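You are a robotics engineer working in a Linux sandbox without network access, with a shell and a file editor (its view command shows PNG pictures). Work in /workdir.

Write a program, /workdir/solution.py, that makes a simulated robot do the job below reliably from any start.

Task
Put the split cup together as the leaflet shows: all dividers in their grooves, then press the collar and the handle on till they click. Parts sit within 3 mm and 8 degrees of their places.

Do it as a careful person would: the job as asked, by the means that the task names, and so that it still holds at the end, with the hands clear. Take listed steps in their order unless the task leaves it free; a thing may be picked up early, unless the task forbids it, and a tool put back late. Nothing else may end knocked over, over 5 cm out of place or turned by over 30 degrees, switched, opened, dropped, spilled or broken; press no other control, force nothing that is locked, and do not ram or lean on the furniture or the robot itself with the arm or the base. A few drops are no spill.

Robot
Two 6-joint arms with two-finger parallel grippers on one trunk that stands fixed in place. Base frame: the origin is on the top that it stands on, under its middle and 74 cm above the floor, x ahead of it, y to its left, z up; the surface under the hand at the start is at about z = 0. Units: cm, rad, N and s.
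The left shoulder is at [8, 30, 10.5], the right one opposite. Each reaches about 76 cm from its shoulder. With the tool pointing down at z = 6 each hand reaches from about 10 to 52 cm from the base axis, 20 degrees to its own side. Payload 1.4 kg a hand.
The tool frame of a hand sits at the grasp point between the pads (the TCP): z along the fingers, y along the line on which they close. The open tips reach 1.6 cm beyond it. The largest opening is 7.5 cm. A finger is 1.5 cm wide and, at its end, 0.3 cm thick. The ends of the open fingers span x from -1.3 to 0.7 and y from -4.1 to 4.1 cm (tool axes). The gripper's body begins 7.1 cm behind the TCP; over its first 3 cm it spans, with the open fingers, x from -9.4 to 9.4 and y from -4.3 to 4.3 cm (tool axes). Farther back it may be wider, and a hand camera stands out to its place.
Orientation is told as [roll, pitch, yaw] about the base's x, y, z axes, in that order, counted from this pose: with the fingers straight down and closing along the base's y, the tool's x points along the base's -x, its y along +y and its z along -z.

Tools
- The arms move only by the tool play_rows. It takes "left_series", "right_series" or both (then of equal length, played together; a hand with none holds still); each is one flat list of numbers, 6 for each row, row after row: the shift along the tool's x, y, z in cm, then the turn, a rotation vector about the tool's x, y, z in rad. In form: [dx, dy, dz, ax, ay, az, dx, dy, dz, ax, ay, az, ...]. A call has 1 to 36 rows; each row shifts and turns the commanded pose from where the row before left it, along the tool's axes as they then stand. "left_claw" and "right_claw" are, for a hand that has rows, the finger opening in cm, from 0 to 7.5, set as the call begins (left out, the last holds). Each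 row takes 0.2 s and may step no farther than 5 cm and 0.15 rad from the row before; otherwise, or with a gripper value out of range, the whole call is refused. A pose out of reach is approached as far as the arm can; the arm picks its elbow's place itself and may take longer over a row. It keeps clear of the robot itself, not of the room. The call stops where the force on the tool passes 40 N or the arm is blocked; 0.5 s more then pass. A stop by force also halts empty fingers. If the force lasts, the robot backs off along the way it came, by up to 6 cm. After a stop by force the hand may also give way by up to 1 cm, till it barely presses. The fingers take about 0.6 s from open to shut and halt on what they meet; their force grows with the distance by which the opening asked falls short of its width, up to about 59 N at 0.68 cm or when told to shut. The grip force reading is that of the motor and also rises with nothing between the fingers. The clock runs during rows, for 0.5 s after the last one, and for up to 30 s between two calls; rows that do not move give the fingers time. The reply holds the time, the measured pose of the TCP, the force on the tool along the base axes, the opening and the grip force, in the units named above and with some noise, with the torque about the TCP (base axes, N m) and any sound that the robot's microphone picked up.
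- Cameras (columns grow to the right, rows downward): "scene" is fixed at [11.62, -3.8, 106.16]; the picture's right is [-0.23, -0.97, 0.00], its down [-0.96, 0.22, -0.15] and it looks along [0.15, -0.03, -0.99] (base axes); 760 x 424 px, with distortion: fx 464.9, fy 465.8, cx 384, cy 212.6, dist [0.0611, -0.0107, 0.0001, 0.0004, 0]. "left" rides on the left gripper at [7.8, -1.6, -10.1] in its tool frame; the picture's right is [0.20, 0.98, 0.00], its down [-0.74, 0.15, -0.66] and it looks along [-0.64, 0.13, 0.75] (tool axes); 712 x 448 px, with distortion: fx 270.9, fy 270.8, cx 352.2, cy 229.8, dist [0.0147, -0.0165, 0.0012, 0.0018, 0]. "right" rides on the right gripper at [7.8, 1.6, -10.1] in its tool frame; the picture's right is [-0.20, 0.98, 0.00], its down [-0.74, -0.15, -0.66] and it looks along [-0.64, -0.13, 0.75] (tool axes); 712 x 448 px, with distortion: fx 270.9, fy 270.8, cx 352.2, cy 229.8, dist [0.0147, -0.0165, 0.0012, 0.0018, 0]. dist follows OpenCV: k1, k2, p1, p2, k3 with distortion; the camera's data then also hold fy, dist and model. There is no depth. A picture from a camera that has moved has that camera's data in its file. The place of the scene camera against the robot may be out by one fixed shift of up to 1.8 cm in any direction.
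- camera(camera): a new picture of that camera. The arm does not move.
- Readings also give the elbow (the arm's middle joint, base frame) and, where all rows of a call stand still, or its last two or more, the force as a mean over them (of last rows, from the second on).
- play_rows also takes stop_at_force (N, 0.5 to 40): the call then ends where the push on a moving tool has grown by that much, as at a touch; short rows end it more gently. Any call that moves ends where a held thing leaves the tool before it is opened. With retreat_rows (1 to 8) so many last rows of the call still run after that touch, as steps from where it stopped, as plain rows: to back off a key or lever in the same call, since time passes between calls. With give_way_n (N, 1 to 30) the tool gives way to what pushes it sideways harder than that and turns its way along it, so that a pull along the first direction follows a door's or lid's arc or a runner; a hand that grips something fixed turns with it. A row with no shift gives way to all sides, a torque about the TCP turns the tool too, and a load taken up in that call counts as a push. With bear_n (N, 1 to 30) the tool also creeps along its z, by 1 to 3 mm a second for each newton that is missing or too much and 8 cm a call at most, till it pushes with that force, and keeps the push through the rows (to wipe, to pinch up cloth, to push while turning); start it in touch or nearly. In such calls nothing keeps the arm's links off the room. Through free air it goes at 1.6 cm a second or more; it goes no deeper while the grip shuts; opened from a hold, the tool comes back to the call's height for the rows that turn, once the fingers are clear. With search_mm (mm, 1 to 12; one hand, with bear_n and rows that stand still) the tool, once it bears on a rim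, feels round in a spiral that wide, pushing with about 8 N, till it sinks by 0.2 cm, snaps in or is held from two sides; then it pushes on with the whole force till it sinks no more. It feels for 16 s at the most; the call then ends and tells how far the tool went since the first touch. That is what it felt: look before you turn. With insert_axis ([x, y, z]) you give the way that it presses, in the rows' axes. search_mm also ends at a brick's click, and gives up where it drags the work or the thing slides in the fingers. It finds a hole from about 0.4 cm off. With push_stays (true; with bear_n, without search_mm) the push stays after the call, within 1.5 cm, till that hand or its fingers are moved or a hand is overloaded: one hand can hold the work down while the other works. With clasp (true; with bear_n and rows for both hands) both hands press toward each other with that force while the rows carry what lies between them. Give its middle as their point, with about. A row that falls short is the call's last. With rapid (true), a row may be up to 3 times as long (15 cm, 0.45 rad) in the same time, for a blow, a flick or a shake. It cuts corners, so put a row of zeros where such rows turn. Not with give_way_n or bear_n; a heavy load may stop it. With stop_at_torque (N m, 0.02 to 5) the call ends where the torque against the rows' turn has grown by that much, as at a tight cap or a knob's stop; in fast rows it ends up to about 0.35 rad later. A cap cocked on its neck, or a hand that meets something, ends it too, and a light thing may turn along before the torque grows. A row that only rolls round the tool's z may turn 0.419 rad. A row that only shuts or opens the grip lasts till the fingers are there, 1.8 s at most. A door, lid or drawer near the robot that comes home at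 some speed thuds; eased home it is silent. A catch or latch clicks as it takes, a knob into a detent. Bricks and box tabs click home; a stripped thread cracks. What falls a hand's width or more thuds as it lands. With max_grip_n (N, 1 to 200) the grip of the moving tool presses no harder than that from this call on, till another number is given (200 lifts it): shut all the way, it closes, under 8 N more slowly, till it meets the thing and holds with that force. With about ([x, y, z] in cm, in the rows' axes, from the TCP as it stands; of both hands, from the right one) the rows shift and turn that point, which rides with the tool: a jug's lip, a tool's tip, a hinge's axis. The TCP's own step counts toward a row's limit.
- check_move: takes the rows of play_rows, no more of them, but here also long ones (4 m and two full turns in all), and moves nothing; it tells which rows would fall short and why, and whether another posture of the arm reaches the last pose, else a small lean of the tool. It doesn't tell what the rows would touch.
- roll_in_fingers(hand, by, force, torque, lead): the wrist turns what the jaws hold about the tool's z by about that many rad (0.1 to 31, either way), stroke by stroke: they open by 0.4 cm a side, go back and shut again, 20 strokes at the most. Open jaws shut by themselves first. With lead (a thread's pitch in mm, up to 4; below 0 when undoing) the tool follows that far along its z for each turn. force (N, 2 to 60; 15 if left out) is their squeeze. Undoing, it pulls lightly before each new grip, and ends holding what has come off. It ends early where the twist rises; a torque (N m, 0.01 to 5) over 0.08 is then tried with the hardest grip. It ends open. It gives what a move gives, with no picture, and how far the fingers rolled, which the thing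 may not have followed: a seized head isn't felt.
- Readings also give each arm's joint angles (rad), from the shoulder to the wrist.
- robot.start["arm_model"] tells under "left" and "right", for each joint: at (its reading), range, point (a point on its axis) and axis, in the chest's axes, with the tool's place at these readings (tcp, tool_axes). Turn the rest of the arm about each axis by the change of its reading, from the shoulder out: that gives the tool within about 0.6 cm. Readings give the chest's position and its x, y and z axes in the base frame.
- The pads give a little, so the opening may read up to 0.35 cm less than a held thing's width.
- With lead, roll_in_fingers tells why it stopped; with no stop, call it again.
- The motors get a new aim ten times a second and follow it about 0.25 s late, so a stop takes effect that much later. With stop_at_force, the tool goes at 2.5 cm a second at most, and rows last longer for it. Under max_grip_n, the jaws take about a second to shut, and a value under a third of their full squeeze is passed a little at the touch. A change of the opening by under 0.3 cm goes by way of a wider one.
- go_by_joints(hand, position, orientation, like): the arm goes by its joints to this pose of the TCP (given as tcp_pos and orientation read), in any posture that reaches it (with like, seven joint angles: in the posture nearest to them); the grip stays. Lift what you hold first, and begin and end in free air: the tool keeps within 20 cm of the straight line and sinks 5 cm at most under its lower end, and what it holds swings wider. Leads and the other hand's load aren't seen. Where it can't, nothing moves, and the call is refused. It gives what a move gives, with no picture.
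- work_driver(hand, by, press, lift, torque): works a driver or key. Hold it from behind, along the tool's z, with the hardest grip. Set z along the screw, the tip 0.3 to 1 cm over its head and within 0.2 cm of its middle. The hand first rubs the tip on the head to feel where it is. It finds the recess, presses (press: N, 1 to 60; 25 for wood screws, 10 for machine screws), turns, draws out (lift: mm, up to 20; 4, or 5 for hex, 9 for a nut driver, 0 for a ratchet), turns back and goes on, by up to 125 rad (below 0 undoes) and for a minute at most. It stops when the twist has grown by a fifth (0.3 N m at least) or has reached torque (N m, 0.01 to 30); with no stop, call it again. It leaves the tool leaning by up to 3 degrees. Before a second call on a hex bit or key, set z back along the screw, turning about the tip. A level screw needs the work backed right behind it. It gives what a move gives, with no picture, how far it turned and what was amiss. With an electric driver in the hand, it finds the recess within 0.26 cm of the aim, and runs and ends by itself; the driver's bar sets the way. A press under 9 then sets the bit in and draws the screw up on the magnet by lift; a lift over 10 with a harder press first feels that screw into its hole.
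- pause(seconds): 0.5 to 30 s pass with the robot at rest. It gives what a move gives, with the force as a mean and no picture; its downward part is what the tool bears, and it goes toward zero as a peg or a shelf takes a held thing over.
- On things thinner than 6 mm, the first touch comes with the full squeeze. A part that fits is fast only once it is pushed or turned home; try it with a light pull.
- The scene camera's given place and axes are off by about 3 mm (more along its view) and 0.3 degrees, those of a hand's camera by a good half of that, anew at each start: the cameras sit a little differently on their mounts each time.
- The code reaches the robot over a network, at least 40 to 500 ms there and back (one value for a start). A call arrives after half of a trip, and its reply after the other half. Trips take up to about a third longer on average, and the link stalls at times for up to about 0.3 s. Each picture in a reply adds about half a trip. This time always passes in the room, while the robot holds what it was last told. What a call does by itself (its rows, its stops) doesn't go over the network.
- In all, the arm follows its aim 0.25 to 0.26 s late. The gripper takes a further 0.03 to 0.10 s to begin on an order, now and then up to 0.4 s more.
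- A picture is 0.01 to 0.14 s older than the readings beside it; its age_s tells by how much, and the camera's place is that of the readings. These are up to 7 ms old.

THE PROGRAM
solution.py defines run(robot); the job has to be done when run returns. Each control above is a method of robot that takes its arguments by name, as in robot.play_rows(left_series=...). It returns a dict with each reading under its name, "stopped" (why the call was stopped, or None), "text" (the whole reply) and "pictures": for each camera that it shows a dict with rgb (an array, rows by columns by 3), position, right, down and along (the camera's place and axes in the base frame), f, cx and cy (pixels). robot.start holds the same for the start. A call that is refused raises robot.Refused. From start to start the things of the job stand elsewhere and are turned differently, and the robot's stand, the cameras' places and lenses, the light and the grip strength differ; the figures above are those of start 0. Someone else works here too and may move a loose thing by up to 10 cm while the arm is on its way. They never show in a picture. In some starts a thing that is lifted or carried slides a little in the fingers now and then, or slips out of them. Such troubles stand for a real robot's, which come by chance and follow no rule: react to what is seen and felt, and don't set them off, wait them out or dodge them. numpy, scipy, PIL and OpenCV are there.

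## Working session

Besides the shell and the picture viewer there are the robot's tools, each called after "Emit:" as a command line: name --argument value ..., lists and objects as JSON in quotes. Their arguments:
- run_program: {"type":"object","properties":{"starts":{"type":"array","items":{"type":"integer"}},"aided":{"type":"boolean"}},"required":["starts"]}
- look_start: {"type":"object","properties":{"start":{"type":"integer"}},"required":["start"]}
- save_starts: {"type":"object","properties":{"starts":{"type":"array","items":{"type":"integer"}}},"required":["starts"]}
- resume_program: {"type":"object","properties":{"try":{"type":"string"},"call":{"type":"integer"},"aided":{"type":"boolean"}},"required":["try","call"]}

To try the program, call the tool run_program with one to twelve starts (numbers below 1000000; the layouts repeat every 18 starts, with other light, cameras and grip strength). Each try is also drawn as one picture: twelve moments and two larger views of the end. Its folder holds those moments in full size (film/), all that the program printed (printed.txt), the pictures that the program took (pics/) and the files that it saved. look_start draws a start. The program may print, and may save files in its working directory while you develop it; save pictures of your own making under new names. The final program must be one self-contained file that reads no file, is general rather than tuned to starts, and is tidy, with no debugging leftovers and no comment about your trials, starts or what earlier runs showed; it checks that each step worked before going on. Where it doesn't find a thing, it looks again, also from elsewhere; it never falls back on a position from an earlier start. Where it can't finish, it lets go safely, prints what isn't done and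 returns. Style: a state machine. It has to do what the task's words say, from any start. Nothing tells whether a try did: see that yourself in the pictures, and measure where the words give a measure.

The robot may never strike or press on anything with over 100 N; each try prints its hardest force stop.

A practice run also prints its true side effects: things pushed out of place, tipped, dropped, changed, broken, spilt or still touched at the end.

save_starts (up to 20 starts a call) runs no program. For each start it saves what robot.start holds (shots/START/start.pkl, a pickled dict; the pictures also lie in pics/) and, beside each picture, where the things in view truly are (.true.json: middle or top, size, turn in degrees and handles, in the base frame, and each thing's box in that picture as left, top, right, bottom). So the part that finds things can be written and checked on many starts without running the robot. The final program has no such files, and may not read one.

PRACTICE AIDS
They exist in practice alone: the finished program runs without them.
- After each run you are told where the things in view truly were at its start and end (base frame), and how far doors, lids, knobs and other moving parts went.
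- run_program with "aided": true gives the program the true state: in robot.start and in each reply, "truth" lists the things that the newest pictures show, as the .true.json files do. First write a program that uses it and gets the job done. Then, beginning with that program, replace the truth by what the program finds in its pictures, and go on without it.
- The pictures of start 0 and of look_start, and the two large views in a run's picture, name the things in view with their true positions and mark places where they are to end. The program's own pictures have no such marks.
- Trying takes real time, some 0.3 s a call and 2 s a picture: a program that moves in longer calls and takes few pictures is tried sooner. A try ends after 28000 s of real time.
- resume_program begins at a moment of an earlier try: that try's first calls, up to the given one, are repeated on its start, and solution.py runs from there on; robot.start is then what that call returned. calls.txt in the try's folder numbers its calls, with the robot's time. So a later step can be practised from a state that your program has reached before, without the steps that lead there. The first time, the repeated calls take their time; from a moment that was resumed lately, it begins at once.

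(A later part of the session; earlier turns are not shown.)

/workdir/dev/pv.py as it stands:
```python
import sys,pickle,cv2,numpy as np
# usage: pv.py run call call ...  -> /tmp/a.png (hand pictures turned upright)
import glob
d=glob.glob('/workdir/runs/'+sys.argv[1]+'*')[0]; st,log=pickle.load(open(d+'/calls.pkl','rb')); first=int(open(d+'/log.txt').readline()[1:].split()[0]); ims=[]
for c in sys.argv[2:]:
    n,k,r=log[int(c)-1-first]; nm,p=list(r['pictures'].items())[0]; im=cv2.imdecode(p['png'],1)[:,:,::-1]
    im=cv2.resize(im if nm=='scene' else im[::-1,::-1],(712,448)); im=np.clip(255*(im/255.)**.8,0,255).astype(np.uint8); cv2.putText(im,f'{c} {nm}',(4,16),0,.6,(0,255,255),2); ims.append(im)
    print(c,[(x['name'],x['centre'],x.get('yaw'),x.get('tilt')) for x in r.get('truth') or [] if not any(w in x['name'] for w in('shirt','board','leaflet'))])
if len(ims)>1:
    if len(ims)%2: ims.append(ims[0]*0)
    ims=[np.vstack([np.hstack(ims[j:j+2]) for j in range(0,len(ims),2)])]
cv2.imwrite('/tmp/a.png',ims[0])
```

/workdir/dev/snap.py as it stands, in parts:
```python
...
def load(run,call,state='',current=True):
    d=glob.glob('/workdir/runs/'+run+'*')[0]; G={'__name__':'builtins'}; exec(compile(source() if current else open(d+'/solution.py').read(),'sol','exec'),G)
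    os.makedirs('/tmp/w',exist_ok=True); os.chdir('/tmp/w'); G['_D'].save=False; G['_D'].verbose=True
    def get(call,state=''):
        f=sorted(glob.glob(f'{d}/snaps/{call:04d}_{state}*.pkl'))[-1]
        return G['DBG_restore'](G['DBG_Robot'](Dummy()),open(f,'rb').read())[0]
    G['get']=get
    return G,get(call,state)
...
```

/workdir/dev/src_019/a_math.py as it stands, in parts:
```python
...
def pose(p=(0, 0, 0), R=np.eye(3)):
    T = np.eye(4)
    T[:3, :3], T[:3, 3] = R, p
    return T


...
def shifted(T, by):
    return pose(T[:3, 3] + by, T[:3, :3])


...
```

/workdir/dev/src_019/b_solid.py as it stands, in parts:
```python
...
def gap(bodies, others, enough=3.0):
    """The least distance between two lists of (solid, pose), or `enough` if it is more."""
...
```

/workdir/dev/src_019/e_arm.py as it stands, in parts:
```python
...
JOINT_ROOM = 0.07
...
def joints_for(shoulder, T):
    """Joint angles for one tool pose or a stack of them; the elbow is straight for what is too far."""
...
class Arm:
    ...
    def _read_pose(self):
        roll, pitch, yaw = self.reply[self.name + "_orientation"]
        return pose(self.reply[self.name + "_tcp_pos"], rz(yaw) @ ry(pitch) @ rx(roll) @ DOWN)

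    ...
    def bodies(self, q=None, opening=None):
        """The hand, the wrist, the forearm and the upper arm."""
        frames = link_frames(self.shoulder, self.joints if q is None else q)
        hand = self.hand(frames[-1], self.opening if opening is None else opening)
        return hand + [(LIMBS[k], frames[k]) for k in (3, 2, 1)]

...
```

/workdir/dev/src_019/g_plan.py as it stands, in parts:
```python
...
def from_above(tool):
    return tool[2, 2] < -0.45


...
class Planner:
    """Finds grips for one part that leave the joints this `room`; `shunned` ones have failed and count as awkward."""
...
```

```bash
cd /workdir; for s in 52 67; do echo == $s; grep -a "TROUBLE\|INJECT\|PLAN\|traced\|no plan\|STATE accept\|resort\|GONE\|LOOKAL\|checked\|heard" runs/021_start$s/log.txt | cut -c1-210; done
```

```text
== 52
[29 78s] checked h=0.00 [-14.02  -3.83  -0.4 ] [-0.  0. -0.] sd [0.04 0.03 0.03] [0.2 0.2 0.2] inhand 
[29 78s] PLAN right w0.28 at[0.3 0.  8.9] z[-0.   0.5 -0.9] x[ 0.  -0.9 -0.5] room0.30 c0.1 | seat right w0.28 at[0.3 0.  8.9] z[-0.   0.5 -0.9] x[ 0.  -0.9 -0.5] room0.33 c0.2 | meet None | spot None
[45 101s] INJECTED DROP first tall divider bring chest axes: [[1.0, 0.0, 0.0], [0.0, 1.0, 0.0], [0.0, 0.0, 1.0]]
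[45 101s] TROUBLE the right arm was stopped on its way
[58 124s] traced 0.8305366805241539 True [19.52 -4.21  1.98] up [ 0.    1.   -0.01] yaw -53.19758609242058 [([20.0, -4.4, 2.0], -53.0, 90), ([33.5, 13.0, 7.2], -90.0, 0)]
[58 124s] checked h=0.00 [-11.89  -6.05  -0.19] [87.  28.8 28.8] sd [0.03 0.05 0.03] [0.4 0.2 0.4] inhand 
[58 124s] PLAN left w6.4 at[-3.   1.7  3.2] z[ 0.2 -0.2 -1. ] x[-0.6  0.8 -0.3] room0.33 c0.8 | seat right w0.28 at[0.3 0.  9.9] z[-0.   0.5 -0.9] x[ 0.  -0.9 -0.5] room0.33 c0.2 | meet [31. -1. 16.] | spot Non
[119 208s] checked h=0.00 [-0.02  0.05 -0.01] [ 0.  -0.2  0.1] sd [0.1  0.07 0.05] [0.4 0.6 0.5] inhand 
[119 208s] STATE accept first tall divider
[119 208s] PLAN right w0.28 at[0.3 0.  9.9] z[ 0.   0.5 -0.9] x[-0.  -0.9 -0.5] room0.13 c0.4 | seat right w0.28 at[0.3 0.  9.9] z[-0.   0.5 -0.9] x[ 0.  -0.9 -0.5] room0.34 c0.6 | meet None | spot None
[182 274s] checked h=0.00 [0.01 0.05 0.  ] [-0.1 -0.1 -0.1] sd [0.1  0.06 0.05] [0.4 0.6 0.4] inhand 
[182 274s] STATE accept second tall divider
[182 274s] PLAN left w0.28 at[-0.4  0.   8.9] z[ 0.  -0.6 -0.8] x[-0.   0.8 -0.6] room0.30 c0.3 | seat left w0.28 at[-0.4  0.   8.9] z[ 0.  -0.6 -0.8] x[-0.   0.8 -0.6] room0.22 c1.2 | meet None | spot None
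[243 333s] checked h=0.00 [ 0.2   0.05 -0.01] [ 0.3 -1.  -0.1] sd [0.13 0.11 0.07] [0.8 0.9 0.7] inhand 
[243 333s] STATE accept first short divider
[243 333s] PLAN right w0.28 at[0.3 0.  8.9] z[-0.   0.5 -0.9] x[ 0.  -0.9 -0.5] room0.20 c0.2 | seat right w0.28 at[0.3 0.  8.9] z[-0.   0.5 -0.9] x[ 0.  -0.9 -0.5] room0.35 c0.9 | meet None | spot None
[283 381s] checked h=0.00 [-0.03  0.05 -0.02] [ 0.2 -0.1 -0.1] sd [0.11 0.09 0.05] [0.6 0.8 0.5] inhand 
[283 381s] STATE accept second short divider
[283 381s] PLAN right w0.87 at[-0.1 -4.4  2.1] z[-0.1 -0.1 -1. ] x[ 0.5  0.8 -0.2] room0.13 c0.4 | seat right w0.87 at[-0.1 -4.4  2.1] z[-0.   0.2 -1. ] x[ 0.  -1.  -0.2] room0.33 c0.8 | meet None | spot None
[300 413s] INJECTED DROP collar bring chest axes: [[1.0, 0.0, 0.0], [0.0, 1.0, 0.0], [0.0, 0.0, 1.0]]
[300 413s] TROUBLE the right arm was stopped on its way
[313 442s] traced 0.616845631866255 True [ 26.65 -27.8    2.61] up [0.01 0.   1.  ] yaw 132.98222497226234 [([27.0, -27.9, 2.7], 133.0, 0)]
[313 442s] checked h=0.00 [13.92 -3.41 -6.01] [  -0.5   -0.5 -137.2] sd [0.03 0.03 0.04] [0.2 0.2 0.2] inhand 
[313 442s] PLAN right w0.87 at[-0.1  4.4  2.1] z[ 0.1 -0.1 -1. ] x[-0.7  0.7 -0.2] room0.43 c0.2 | seat right w0.87 at[-0.1  4.4  2.1] z[-0.   0.2 -1. ] x[ 0.  -1.  -0.2] room0.28 c0.8 | meet None | spot None
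[332 502s] LOOKALIKE collar 0.75 [0.15 0.56 0.2  0.2  0.2  0.19 0.19]
[344 514s] !! right None ['heard: snap']
[348 518s] checked h=0.00 [0.02 0.01 0.01] [ 0.2 -0.3 -0. ] sd [0.03 0.02 0.03] [0.3 0.2 0.2] inhand 
[348 518s] STATE accept collar
[348 518s] PLAN left w4.96 at[1.9 1.  0.2] z[-0. -0. -1.] x[-0.7 -0.7  0. ] room0.14 c0.6 | seat right w1.6 at[2.1 0.  1.8] z[-0.   0.3 -0.9] x[ 0.  -0.9 -0.3] room0.36 c0.5 | meet [22.  5. 13.] | spot None
[381 575s] INJECTED DROP handle bring chest axes: [[1.0, 0.0, 0.0], [0.0, 1.0, 0.0], [0.0, 0.0, 1.0]]
[381 575s] TROUBLE the right arm was stopped on its way
[394 601s] traced 0.3698081851061145 True [ 26.69 -18.34   3.64] up [ 0.48 -0.01  0.88] yaw -9.323075296475704 [([29.4, -19.7, 5.5], -90.0, 57)]
[407 654s] traced 0.4029740881307673 False [ 24.62 -16.33   4.28] up [ 0.09 -0.15 -0.98] yaw 90.44820195400702 [([29.4, -19.7, 5.5], -90.0, 57)]
[419 695s] traced 0.3767622993629432 True [ 30.11 -20.68   3.6 ] up [ 0.54 -0.02  0.84] yaw -88.0962729897142 [([29.4, -19.7, 5.5], -90.0, 57)]
[434 752s] traced 0.4433456497373002 False [ 29.88 -14.73   8.54] up [-0.   -1.    0.01] yaw -177.23271461474016 [([29.4, -19.7, 5.5], -90.0, 57)]
[447 791s] traced 0.49613785316501924 False [ 52.54 -31.55   2.31] up [ 0.03 -1.    0.02] yaw 179.35442596673812 [([29.4, -19.7, 5.5], -90.0, 57)]
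[460 832s] traced 0.46487677621489726 False [32.03 13.54  3.94] up [-0.98 -0.21  0.02] yaw 6.680594469057269 [([29.4, -19.7, 5.5], -90.0, 57)]
[479 890s] traced 0.1800038764999965 False [ 29.95 -18.58   3.52] up [0.16 0.96 0.24] yaw -128.0045783704255 [([29.4, -19.7, 5.5], -90.0, 57)]
[479 890s] TROUBLE the handle is not to be seen
[493 938s] traced 0.3886247857195723 True [ 26.45 -17.39   4.  ] up [-1.    0.05  0.01] yaw -102.74671208809457 [([29.4, -19.7, 5.5], -90.0, 57)]
[506 986s] traced 0.174717570085765 True [24.38  0.05  3.62] up [0.5  0.   0.87] yaw 100.62216164677612 [([29.4, -19.7, 5.5], -90.0, 57)]
[518 1024s] traced 0.38631511573275057 True [ 30.17 -20.65   3.6 ] up [ 0.53 -0.01  0.85] yaw -88.33842213257066 [([29.4, -19.7, 5.5], -90.0, 57)]
[533 1076s] traced 0.4167032701832068 False [ 28.34 -13.37   9.12] up [ 0.01 -0.98 -0.19] yaw 179.02969488368518 [([29.4, -19.7, 5.5], -90.0, 57)]
[550 1130s] traced 0.38759377674618134 True [32.22  0.1   4.2 ] up [-1.    0.06  0.01] yaw -12.39155192433584 [([29.4, -19.7, 5.5], -90.0, 57)]
[567 1179s] traced 0.45048431816536016 False [31.77  1.61  4.17] up [-0.85 -0.49 -0.2 ] yaw -26.64558647669413 [([29.4, -19.7, 5.5], -90.0, 57)]
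[580 1225s] traced 0.32717910090410157 True [ 18.89 -40.59   1.86] up [ 0.49 -0.01  0.87] yaw -98.20928650788866 [([29.4, -19.7, 5.5], -90.0, 57)]
[580 1225s] TROUBLE the handle is not to be seen
[594 1267s] traced 0.35162605858049767 True [ 30.45 -20.77   3.63] up [ 0.54 -0.04  0.84] yaw -87.18388552672484 [([29.4, -19.7, 5.5], -90.0, 57)]
[607 1308s] traced 0.38824079665080363 True [ 30.14 -20.66   3.58] up [ 0.53 -0.03  0.85] yaw -87.89698204811705 [([29.4, -19.7, 5.5], -90.0, 57)]
[622 1361s] traced 0.3515493367687592 True [25.59  0.61  4.42] up [-1.   -0.03  0.  ] yaw 1.6600728228170043 [([29.4, -19.7, 5.5], -90.0, 57)]
[638 1408s] traced 0.35993606540976253 False [32.15 12.82  4.73] up [-0.99  0.11  0.  ] yaw -1.171650818289342 [([29.4, -19.7, 5.5], -90.0, 57)]
== 67
[29 81s] checked h=0.00 [-14.02  -3.85  -0.41] [-0.1  0.1 -0. ] sd [0.04 0.03 0.03] [0.2 0.2 0.2] inhand 
[29 81s] PLAN right w0.28 at[0.3 0.  8.9] z[-0.   0.5 -0.9] x[ 0.  -0.9 -0.5] room0.26 c0.2 | seat right w0.28 at[0.3 0.  8.9] z[-0.   0.5 -0.9] x[ 0.  -0.9 -0.5] room0.31 c0.2 | meet None | spot None
[44 104s] INJECTED DROP first tall divider bring chest axes: [[1.0, 0.0, 0.0], [0.0, 1.0, 0.0], [0.0, 0.0, 1.0]]
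[44 104s] TROUBLE the right arm was stopped on its way
[58 135s] traced 0.8586560455969684 False [31.49  1.15  3.33] up [ 0.11  0.99 -0.05] yaw 70.25093622244462 [([31.1, 0.9, 3.3], -111.0, 92), ([33.5, 18.0, 7.2], -90.0, 0)]
[58 135s] checked h=0.00 [10.77  4.28  1.4 ] [ 90.5 -21.4 -11. ] sd [0.03 0.04 0.03] [0.3 0.2 0.3] inhand 
[58 135s] last resort
[58 135s] no plan
[58 135s] TROUBLE no grip gets at the first tall divider
[72 177s] traced 0.8486816138640699 False [31.46  1.15  3.32] up [ 0.11  0.99 -0.05] yaw 70.31380063999306 [([31.1, 0.9, 3.3], -111.0, 92), ([33.5, 18.0, 7.2], -90.0, 0)]
[72 177s] checked h=0.00 [10.75  4.26  1.4 ] [ 90.5 -21.7 -10.7] sd [0.03 0.04 0.03] [0.3 0.2 0.3] inhand 
[72 177s] last resort
[72 177s] no plan
[72 177s] TROUBLE no grip gets at the first tall divider
[86 219s] traced 0.8474032407840789 False [31.44  1.17  3.32] up [ 0.11  0.99 -0.05] yaw 70.37573566316482 [([31.1, 0.9, 3.3], -111.0, 92), ([33.5, 18.0, 7.2], -90.0, 0)]
[86 219s] checked h=0.00 [10.76  4.26  1.4 ] [ 90.5 -21.6 -10.8] sd [0.03 0.04 0.03] [0.3 0.2 0.4] inhand 
[86 219s] last resort
[86 219s] PLAN left w6.4 at[4.1 1.3 3.2] z[ 0.   0.2 -1. ] x[-0.3 -0.9 -0.2] room0.05 c2.5 | seat right w0.28 at[0.3 0.  9.9] z[-0.   0.5 -0.9] x[ 0.  -0.9 -0.5] room0.31 c0.2 | meet [30.  7. 16.] | spot None
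[98 253s] TROUBLE the fingers did not shut on the first tall divider as they should
[101 254s] last resort
[101 254s] no plan
[101 254s] TROUBLE no grip gets at the first tall divider
[115 283s] traced 0.8553012347029952 False [31.25  0.69  3.29] up [-0.11 -0.99 -0.05] yaw -107.33337916263991 [([30.9, 0.3, 3.3], -108.0, 92), ([33.5, 18.0, 7.2], -90.0, 0)]
[115 283s] checked h=0.00 [-10.06  -4.51   1.33] [-90.6  19.6  -9.4] sd [0.03 0.04 0.03] [0.3 0.2 0.3] inhand 
[115 283s] last resort
[115 283s] no plan
[115 283s] TROUBLE no grip gets at the first tall divider
[129 326s] traced 0.8561876408603095 False [31.25  0.69  3.28] up [ 0.11  0.99 -0.05] yaw 72.66542227469195 [([30.9, 0.3, 3.3], -108.0, 92), ([33.5, 18.0, 7.2], -90.0, 0)]
[129 326s] checked h=0.00 [10.05  4.5   1.33] [ 90.6 -19.5  -9.4] sd [0.03 0.04 0.02] [0.3 0.2 0.3] inhand 
[129 326s] last resort
[129 326s] no plan
[129 326s] TROUBLE no grip gets at the first tall divider
```

```bash
cd /workdir/dev; cat > /tmp/p6.py <<'EOF'
import sys,pickle,glob; sys.path.insert(0,'/workdir/dev')
from snap import *
G,job=load('020_start67',257,'bring'); globals().update({k:v for k,v in G.items() if not k.startswith('__')})
for d in sorted(glob.glob('/workdir/runs/02[01]*')):
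    st,log=pickle.load(open(d+'/calls.pkl','rb')); mx=[]
    for i,(n,k,r) in enumerate(log):
        if n!='play_rows': continue
        s='left' if 'left_series' in k else 'right'; a=getattr(job.cell,s); a.reply=r; q=joints_for(a.shoulder,a._read_pose())
        key=[x for x in r if x.startswith(s+'_joint')][0]
        if 'out of reach' in r['text']: print(d[-11:],i+1,s,q,np.array(r[key]),[l for l in r['text'].splitlines() if 'out of reach' in l][0][58:140])
        mx.append((q[2],r[key][3]))
    print(d,max(mx))
EOF
python3 /tmp/p6.py
```

```text
/workdir/runs/020_start66 (np.float64(1.051332668805097), 2.623)
020_start67 259 right [-0.66 -0.33  0.   -0.04  0.03  0.41] [-0.66 -0.33  0.    1.57  1.53  1.54 -0.41]  row 6 (row 6: joint 4 at its end (1 is at the shoulder); short by 2.0 cm and 0.05
020_start67 260 right [-0.69 -0.35  0.03 -0.04  0.02  0.44] [-0.69 -0.35  0.    1.6   1.53  1.55 -0.44]  row 2 (row 2: joint 4 at its end (1 is at the shoulder); short by 2.3 cm and 0.05
020_start67 261 right [-0.71 -0.36  0.04 -0.04  0.02  0.46] [-0.72 -0.36  0.    1.62  1.53  1.55 -0.46]  row 2 (row 2: joint 4 at its end (1 is at the shoulder); short by 2.8 cm and 0.07
/workdir/runs/020_start67 (np.float64(0.987508000946618), 2.557)
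020_start68 299 right [-0.74 -0.33 -0.02 -0.04 -0.03  0.6 ] [-0.74 -0.33  0.    1.55  1.53  1.6  -0.6 ]  row 8 (row 8: joint 4 at its end (1 is at the shoulder); short by 2.6 cm and 0.07
020_start68 300 right [-0.77 -0.34  0.01 -0.04 -0.04  0.64] [-0.78 -0.34  0.    1.58  1.53  1.61 -0.64]  row 2 (row 2: joint 4 at its end (1 is at the shoulder); short by 2.2 cm and 0.07
020_start68 301 right [-0.82 -0.36  0.03 -0.04 -0.03  0.68] [-0.81 -0.35  0.    1.6   1.53  1.6  -0.68]  row 2 (row 2: joint 4 at its end (1 is at the shoulder); short by 2.4 cm and 0.07
/workdir/runs/020_start68 (np.float64(0.9884500967735335), 2.559)
/workdir/runs/021_start52 (np.float64(0.8672951423846902), 2.436)
021_start53 425 right [-0.62 -0.31 -0.03 -0.04  0.01  0.36] [-0.62 -0.31  0.    1.54  1.53  1.57 -0.36]  row 6 (row 6: joint 4 at its end (1 is at the shoulder); short by 1.6 cm and 0.03
/workdir/runs/021_start53 (np.float64(0.973297563025544), 2.545)
/workdir/runs/021_start67 (np.float64(0.7064402757838382), 2.276)
/workdir/runs/021_start68 (np.float64(0.9772054357234463), 2.546)
```

```bash
cd /workdir/dev; cat > /tmp/p1.py <<'EOF'
import sys; sys.path.insert(0,'/workdir/dev')
from snap import *
G,job=load('021_start67',58,'make_plan'); globals().update({k:v for k,v in G.items() if not k.startswith('__')})
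P=Planner(job.cell,job.part,job.shunned,JOINT_ROOM/2)
T=job.part.pose; print(job.part.name,T, 'cup',job.cell.cup.pose[:3,3], 'shunned',job.shunned)
for g in P.kind.seating+P.kind.carrying:
    tool=T@g.tool
    if from_above(tool):
        s=''
        for arm in job.cell.arms:
            room=arm.room(np.array([tool,shifted(tool,2.5*Z)])).min()
            b=arm.bodies(joints_for(arm.shoulder,tool),min(g.opening,g.width+0.9)); around=P.obstacles+[(P.kind.solid,T)]
            s+=f' | {arm.name} room {room:.2f} {joints_for(arm.shoulder,tool)[3:]}'
        print(g.number,g.width,g.tool[:3,3],'z',tool[:3,2],'x',tool[:3,0],s,f'bulk {gap(b[2:4],around,2.5):.2f} fing {gap(b[:2],around,0.5):.2f}')
EOF
python3 /tmp/p1.py; python3 pv.py 021_start67 49 51 53 56 | cut -c1-100; cp /tmp/a.png /tmp/b.png; awk -F'[][ ]' '$2>=381 && $2<=394' ../runs/021_start52/log.txt | cut -c1-160;  python3 pv.py 021_start52 385 387 389 392 394 | cut -c1-100
```

```text
first tall divider [[ 0.34  0.01  0.94 26.4 ]
 [ 0.94 -0.12 -0.33  2.94]
 [ 0.11  0.99 -0.05  3.62]
 [ 0.    0.    0.    1.  ]] cup [30.02 -7.77  1.8 ] shunned []
44 6.4 [2.55 1.5  3.2 ] z [-0.01  0.12 -0.99] x [0.34 0.94 0.11]  | left room 0.22 [-0.32  0.06 -0.96] | right room -0.78 [-0.59  0.08 -2.8 ] bulk 1.13 fing -0.47
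45 6.4 [2.99 1.68 3.2 ] z [-0.1  -0.13 -0.99] x [ 0.32  0.93 -0.15]  | left room 0.25 [-0.47 -0.16 -1.06] | right room -0.81 [-0.18  0.   -2.83] bulk 0.46 fing -0.25
46 6.4 [3.51 1.74 3.2 ] z [-0.18 -0.36 -0.91] x [ 0.29  0.87 -0.4 ]  | left room 0.28 [-0.59 -0.4  -1.16] | right room -0.85 [ 0.32 -0.07 -2.87] bulk -0.09 fing -0.25
47 6.4 [2.13 1.55 3.2 ] z [ 0.08  0.36 -0.93] x [0.33 0.87 0.36]  | left room 0.04 [-0.13  0.25 -0.85] | right room -0.77 [-0.99  0.18 -2.79] bulk -0.83 fing -0.78
48 6.4 [3.05 1.5  3.2 ] z [-0.01  0.12 -0.99] x [-0.34 -0.94 -0.11]  | left room 0.07 [-0.38  0.08  1.96] | right room 0.15 [-0.37  0.08  0.27] bulk 0.74 fing -0.25
49 6.4 [2.61 1.68 3.2 ] z [ 0.08  0.36 -0.93] x [-0.33 -0.87 -0.36]  | left room -0.08 [-0.18  0.3   2.11] | right room 0.24 [-0.78  0.16  0.28] bulk 0.86 fing -0.25
50 6.4 [2.09 1.74 3.2 ] z [ 0.16  0.57 -0.81] x [-0.3  -0.75 -0.59]  | left room -0.25 [0.06 0.47 2.28] | right room 0.32 [-1.18  0.25  0.26] bulk -1.09 fing -0.25
51 6.4 [3.47 1.55 3.2 ] z [-0.1  -0.13 -0.99] x [-0.32 -0.93  0.15]  | left room 0.20 [-0.53 -0.16  1.83] | right room -0.38 [0.27 0.01 0.26] bulk 0.01 fing -0.14
52 6.4 [-3.05  1.5   3.2 ] z [-0.01  0.12 -0.99] x [0.34 0.94 0.11]  | left room 0.15 [-0.25  0.05 -0.86] | right room -0.72 [-0.66  0.09 -2.74] bulk 0.70 fing -0.82
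53 6.4 [-2.61  1.68  3.2 ] z [-0.1  -0.13 -0.99] x [ 0.32  0.93 -0.15]  | left room 0.23 [-0.46 -0.15 -0.94] | right room -0.76 [-0.3  -0.01 -2.78] bulk 1.13 fing -0.77
54 6.4 [-2.09  1.74  3.2 ] z [-0.18 -0.36 -0.91] x [ 0.29  0.87 -0.4 ]  | left room 0.27 [-0.65 -0.38 -1.01] | right room -0.82 [ 0.06 -0.08 -2.83] bulk -0.40 fing -0.67
55 6.4 [-3.47  1.55  3.2 ] z [ 0.08  0.36 -0.93] x [0.33 0.87 0.36]  | left room -0.12 [ 0.01  0.22 -0.76] | right room -0.70 [-1.02  0.21 -2.71] bulk -1.49 fing -0.72
56 6.4 [-2.55  1.5   3.2 ] z [-0.01  0.12 -0.99] x [-0.34 -0.94 -0.11]  | left room -0.07 [-0.35  0.07  2.1 ] | right room 0.23 [-0.52  0.08  0.31] bulk 0.74 fing -0.41
57 6.4 [-2.99  1.68  3.2 ] z [ 0.08  0.36 -0.93] x [-0.33 -0.87 -0.36]  | left room -0.20 [-0.1   0.27  2.23] | right room 0.30 [-0.86  0.17  0.32] bulk 0.64 fing -0.80
58 6.4 [-3.51  1.74  3.2 ] z [ 0.16  0.57 -0.81] x [-0.3  -0.75 -0.59]  | left room -0.36 [0.2  0.43 2.39] | right room 0.36 [-1.22  0.28  0.32] bulk 0.13 fing -0.81
59 6.4 [-2.13  1.55  3.2 ] z [-0.1  -0.13 -0.99] x [-0.32 -0.93  0.15]  | left room 0.04 [-0.55 -0.16  1.99] | right room -0.02 [-0.15  0.01  0.29] bulk -1.25 fing -0.25
68 3.12 [0.   1.5  7.65] z [-0.01  0.12 -0.99] x [-0.94  0.33  0.05]  | left room 0.03 [-0.14  0.07  0.47] | right room 0.21 [-0.48  0.1  -1.04] bulk 0.74 fing -0.35
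69 3.12 [0.   1.68 7.21] z [ 0.23  0.03 -0.97] x [-0.91  0.35 -0.21]  | left room 0.21 [-0.52  0.2   0.49] | right room 0.24 [-0.63 -0.15 -1.15] bulk 0.73 fing -0.63
70 3.12 [0.   1.74 6.69] z [ 0.46 -0.06 -0.89] x [-0.82  0.35 -0.45]  | left room 0.28 [-0.87  0.34  0.49] | right room 0.27 [-0.74 -0.42 -1.24] bulk 0.54 fing -0.57
71 3.12 [0.   1.55 8.07] z [-0.26  0.2  -0.95] x [-0.91  0.29  0.31]  | left room -0.43 [ 0.38 -0.03  0.43] | right room 0.11 [-0.27  0.32 -0.92] bulk 0.90 fing -0.88
72 3.12 [0.   1.5  7.15] z [-0.01  0.12 -0.99] x [ 0.94 -0.33 -0.05]  | left room -0.48 [-0.34  0.06 -2.57] | right room 0.22 [-0.56  0.08  1.89] bulk 0.71 fing -0.58
73 3.12 [0.   1.68 7.59] z [-0.26  0.2  -0.95] x [ 0.91 -0.29 -0.31]  | left room -0.54 [ 0.03 -0.06 -2.63] | right room 0.07 [-0.37  0.33  2.03] bulk 0.93 fing -0.72
74 3.12 [0.   1.74 8.11] z [-0.48  0.27 -0.83] x [ 0.81 -0.23 -0.54]  | left room -0.70 [ 0.58 -0.16 -2.7 ] | right room -0.11 [-0.11  0.54  2.21] bulk 0.90 fing -0.84
75 3.12 [0.   1.55 6.73] z [ 0.23  0.03 -0.97] x [ 0.91 -0.35  0.21]  | left room -0.44 [-0.69  0.21 -2.53] | right room 0.28 [-0.7  -0.19  1.77] bulk 0.65 fing -0.27
49 [('tall divider', [31.1, 0.9, 3.3], -111.0, 92), ('tall divider', [33.5, 18.0, 7.2], -90.0, 0), (
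51 [('tall divider', [31.1, 0.9, 3.3], -111.0, 92), ('tall divider', [33.5, 18.0, 7.2], -90.0, 0), (
53 [('tall divider', [31.1, 0.9, 3.3], -111.0, 92), ('tall divider', [33.5, 18.0, 7.2], -90.0, 0), (
56 [('tall divider', [31.1, 0.9, 3.3], -111.0, 92), ('tall divider', [33.5, 18.0, 7.2], -90.0, 0), (
[381 575s] INJECTED DROP handle bring chest axes: [[1.0, 0.0, 0.0], [0.0, 1.0, 0.0], [0.0, 0.0, 1.0]]
[381 575s] !! right test drop []
[381 575s] TROUBLE the right arm was stopped on its way
[381 575s] STATE recover handle
[382 577s] STATE lost handle
[383 578s] STATE find handle
[385 580s]    r:cup                  merit 0.60 n 437 mis 0 [ 0.08 -0.06 -0.03] [-0.2 -0.  -0.1]  
[387 585s]    r:cup                  merit 0.56 n 437 mis 1 [-0.04 -0.15 -0.09] [-0.1  0.   0.1]  
[389 589s]    r:cup                  merit 0.58 n 652 mis 1 [-0.01  0.07  0.05] [ 0.2  0.1 -0.1]  
[392 598s]    l:cup                  merit 0.70 n 475 mis 3 [-0.2   0.3   0.13] [-0.1  0.1  0.2]  
[394 601s]    l:cup                  merit 0.64 n 508 mis 0 [-0.07  0.09  0.01] [0.1 0.  0. ]  
[394 601s]    search kept:handle 0.45 (array([ 29.64, -19.61,   3.63]), 81, array([0.51, 0.  , 0.86]))
[394 601s]    search kept:handle 0.38 (array([ 30.45, -20.75,   3.63]), -89, array([0.51, 0.  , 0.86]))
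[394 601s]    search kept:handle 0.44 (array([ 26.75, -18.32,   3.63]), -10, array([0.51, 0.  , 0.86]))
[394 601s]    trace 0.34 [ 30.4 -20.8   3.6] up [ 0.54 -0.03  0.84] yaw -87 [0.36 0.6  0.18 0.45 0.22] (90, 93, 108, 108, 118)
[394 601s]    trace 0.37 [ 26.7 -18.3   3.6] up [ 0.48 -0.01  0.88] yaw -9 [0.36 0.4  0.49 0.44 0.27] (134, 60, 88, 50, 74)
[394 601s]    trace 0.34 [ 29.7 -19.6   3.6] up [ 0.51 -0.02  0.86] yaw 81 [0.31 0.35 0.29 0.3  0.54] (93, 96, 91, 90, 80)
[394 601s] traced 0.3698081851061145 True [ 26.69 -18.34   3.64] up [ 0.48 -0.01  0.88] yaw -9.323075296475704 [([29.4, -19.7, 5.5], -90.0, 57)]
385 [('tall divider', [30.3, -13.0, 7.6], -90.0, 0), ('tall divider', [28.6, -13.0, 7.6], -90.0, 0),
387 [('tall divider', [30.3, -13.0, 7.6], -90.0, 0), ('tall divider', [28.6, -13.0, 7.6], -90.0, 0),
389 [('tall divider', [30.3, -13.0, 7.6], -90.0, 0), ('tall divider', [28.6, -13.0, 7.6], -90.0, 0),
392 [('tall divider', [30.3, -13.0, 7.6], -90.0, 0), ('tall divider', [28.6, -13.0, 7.6], -90.0, 0),
394 [('tall divider', [30.3, -13.0, 7.6], -90.0, 0), ('tall divider', [28.6, -13.0, 7.6], -90.0, 0),
```

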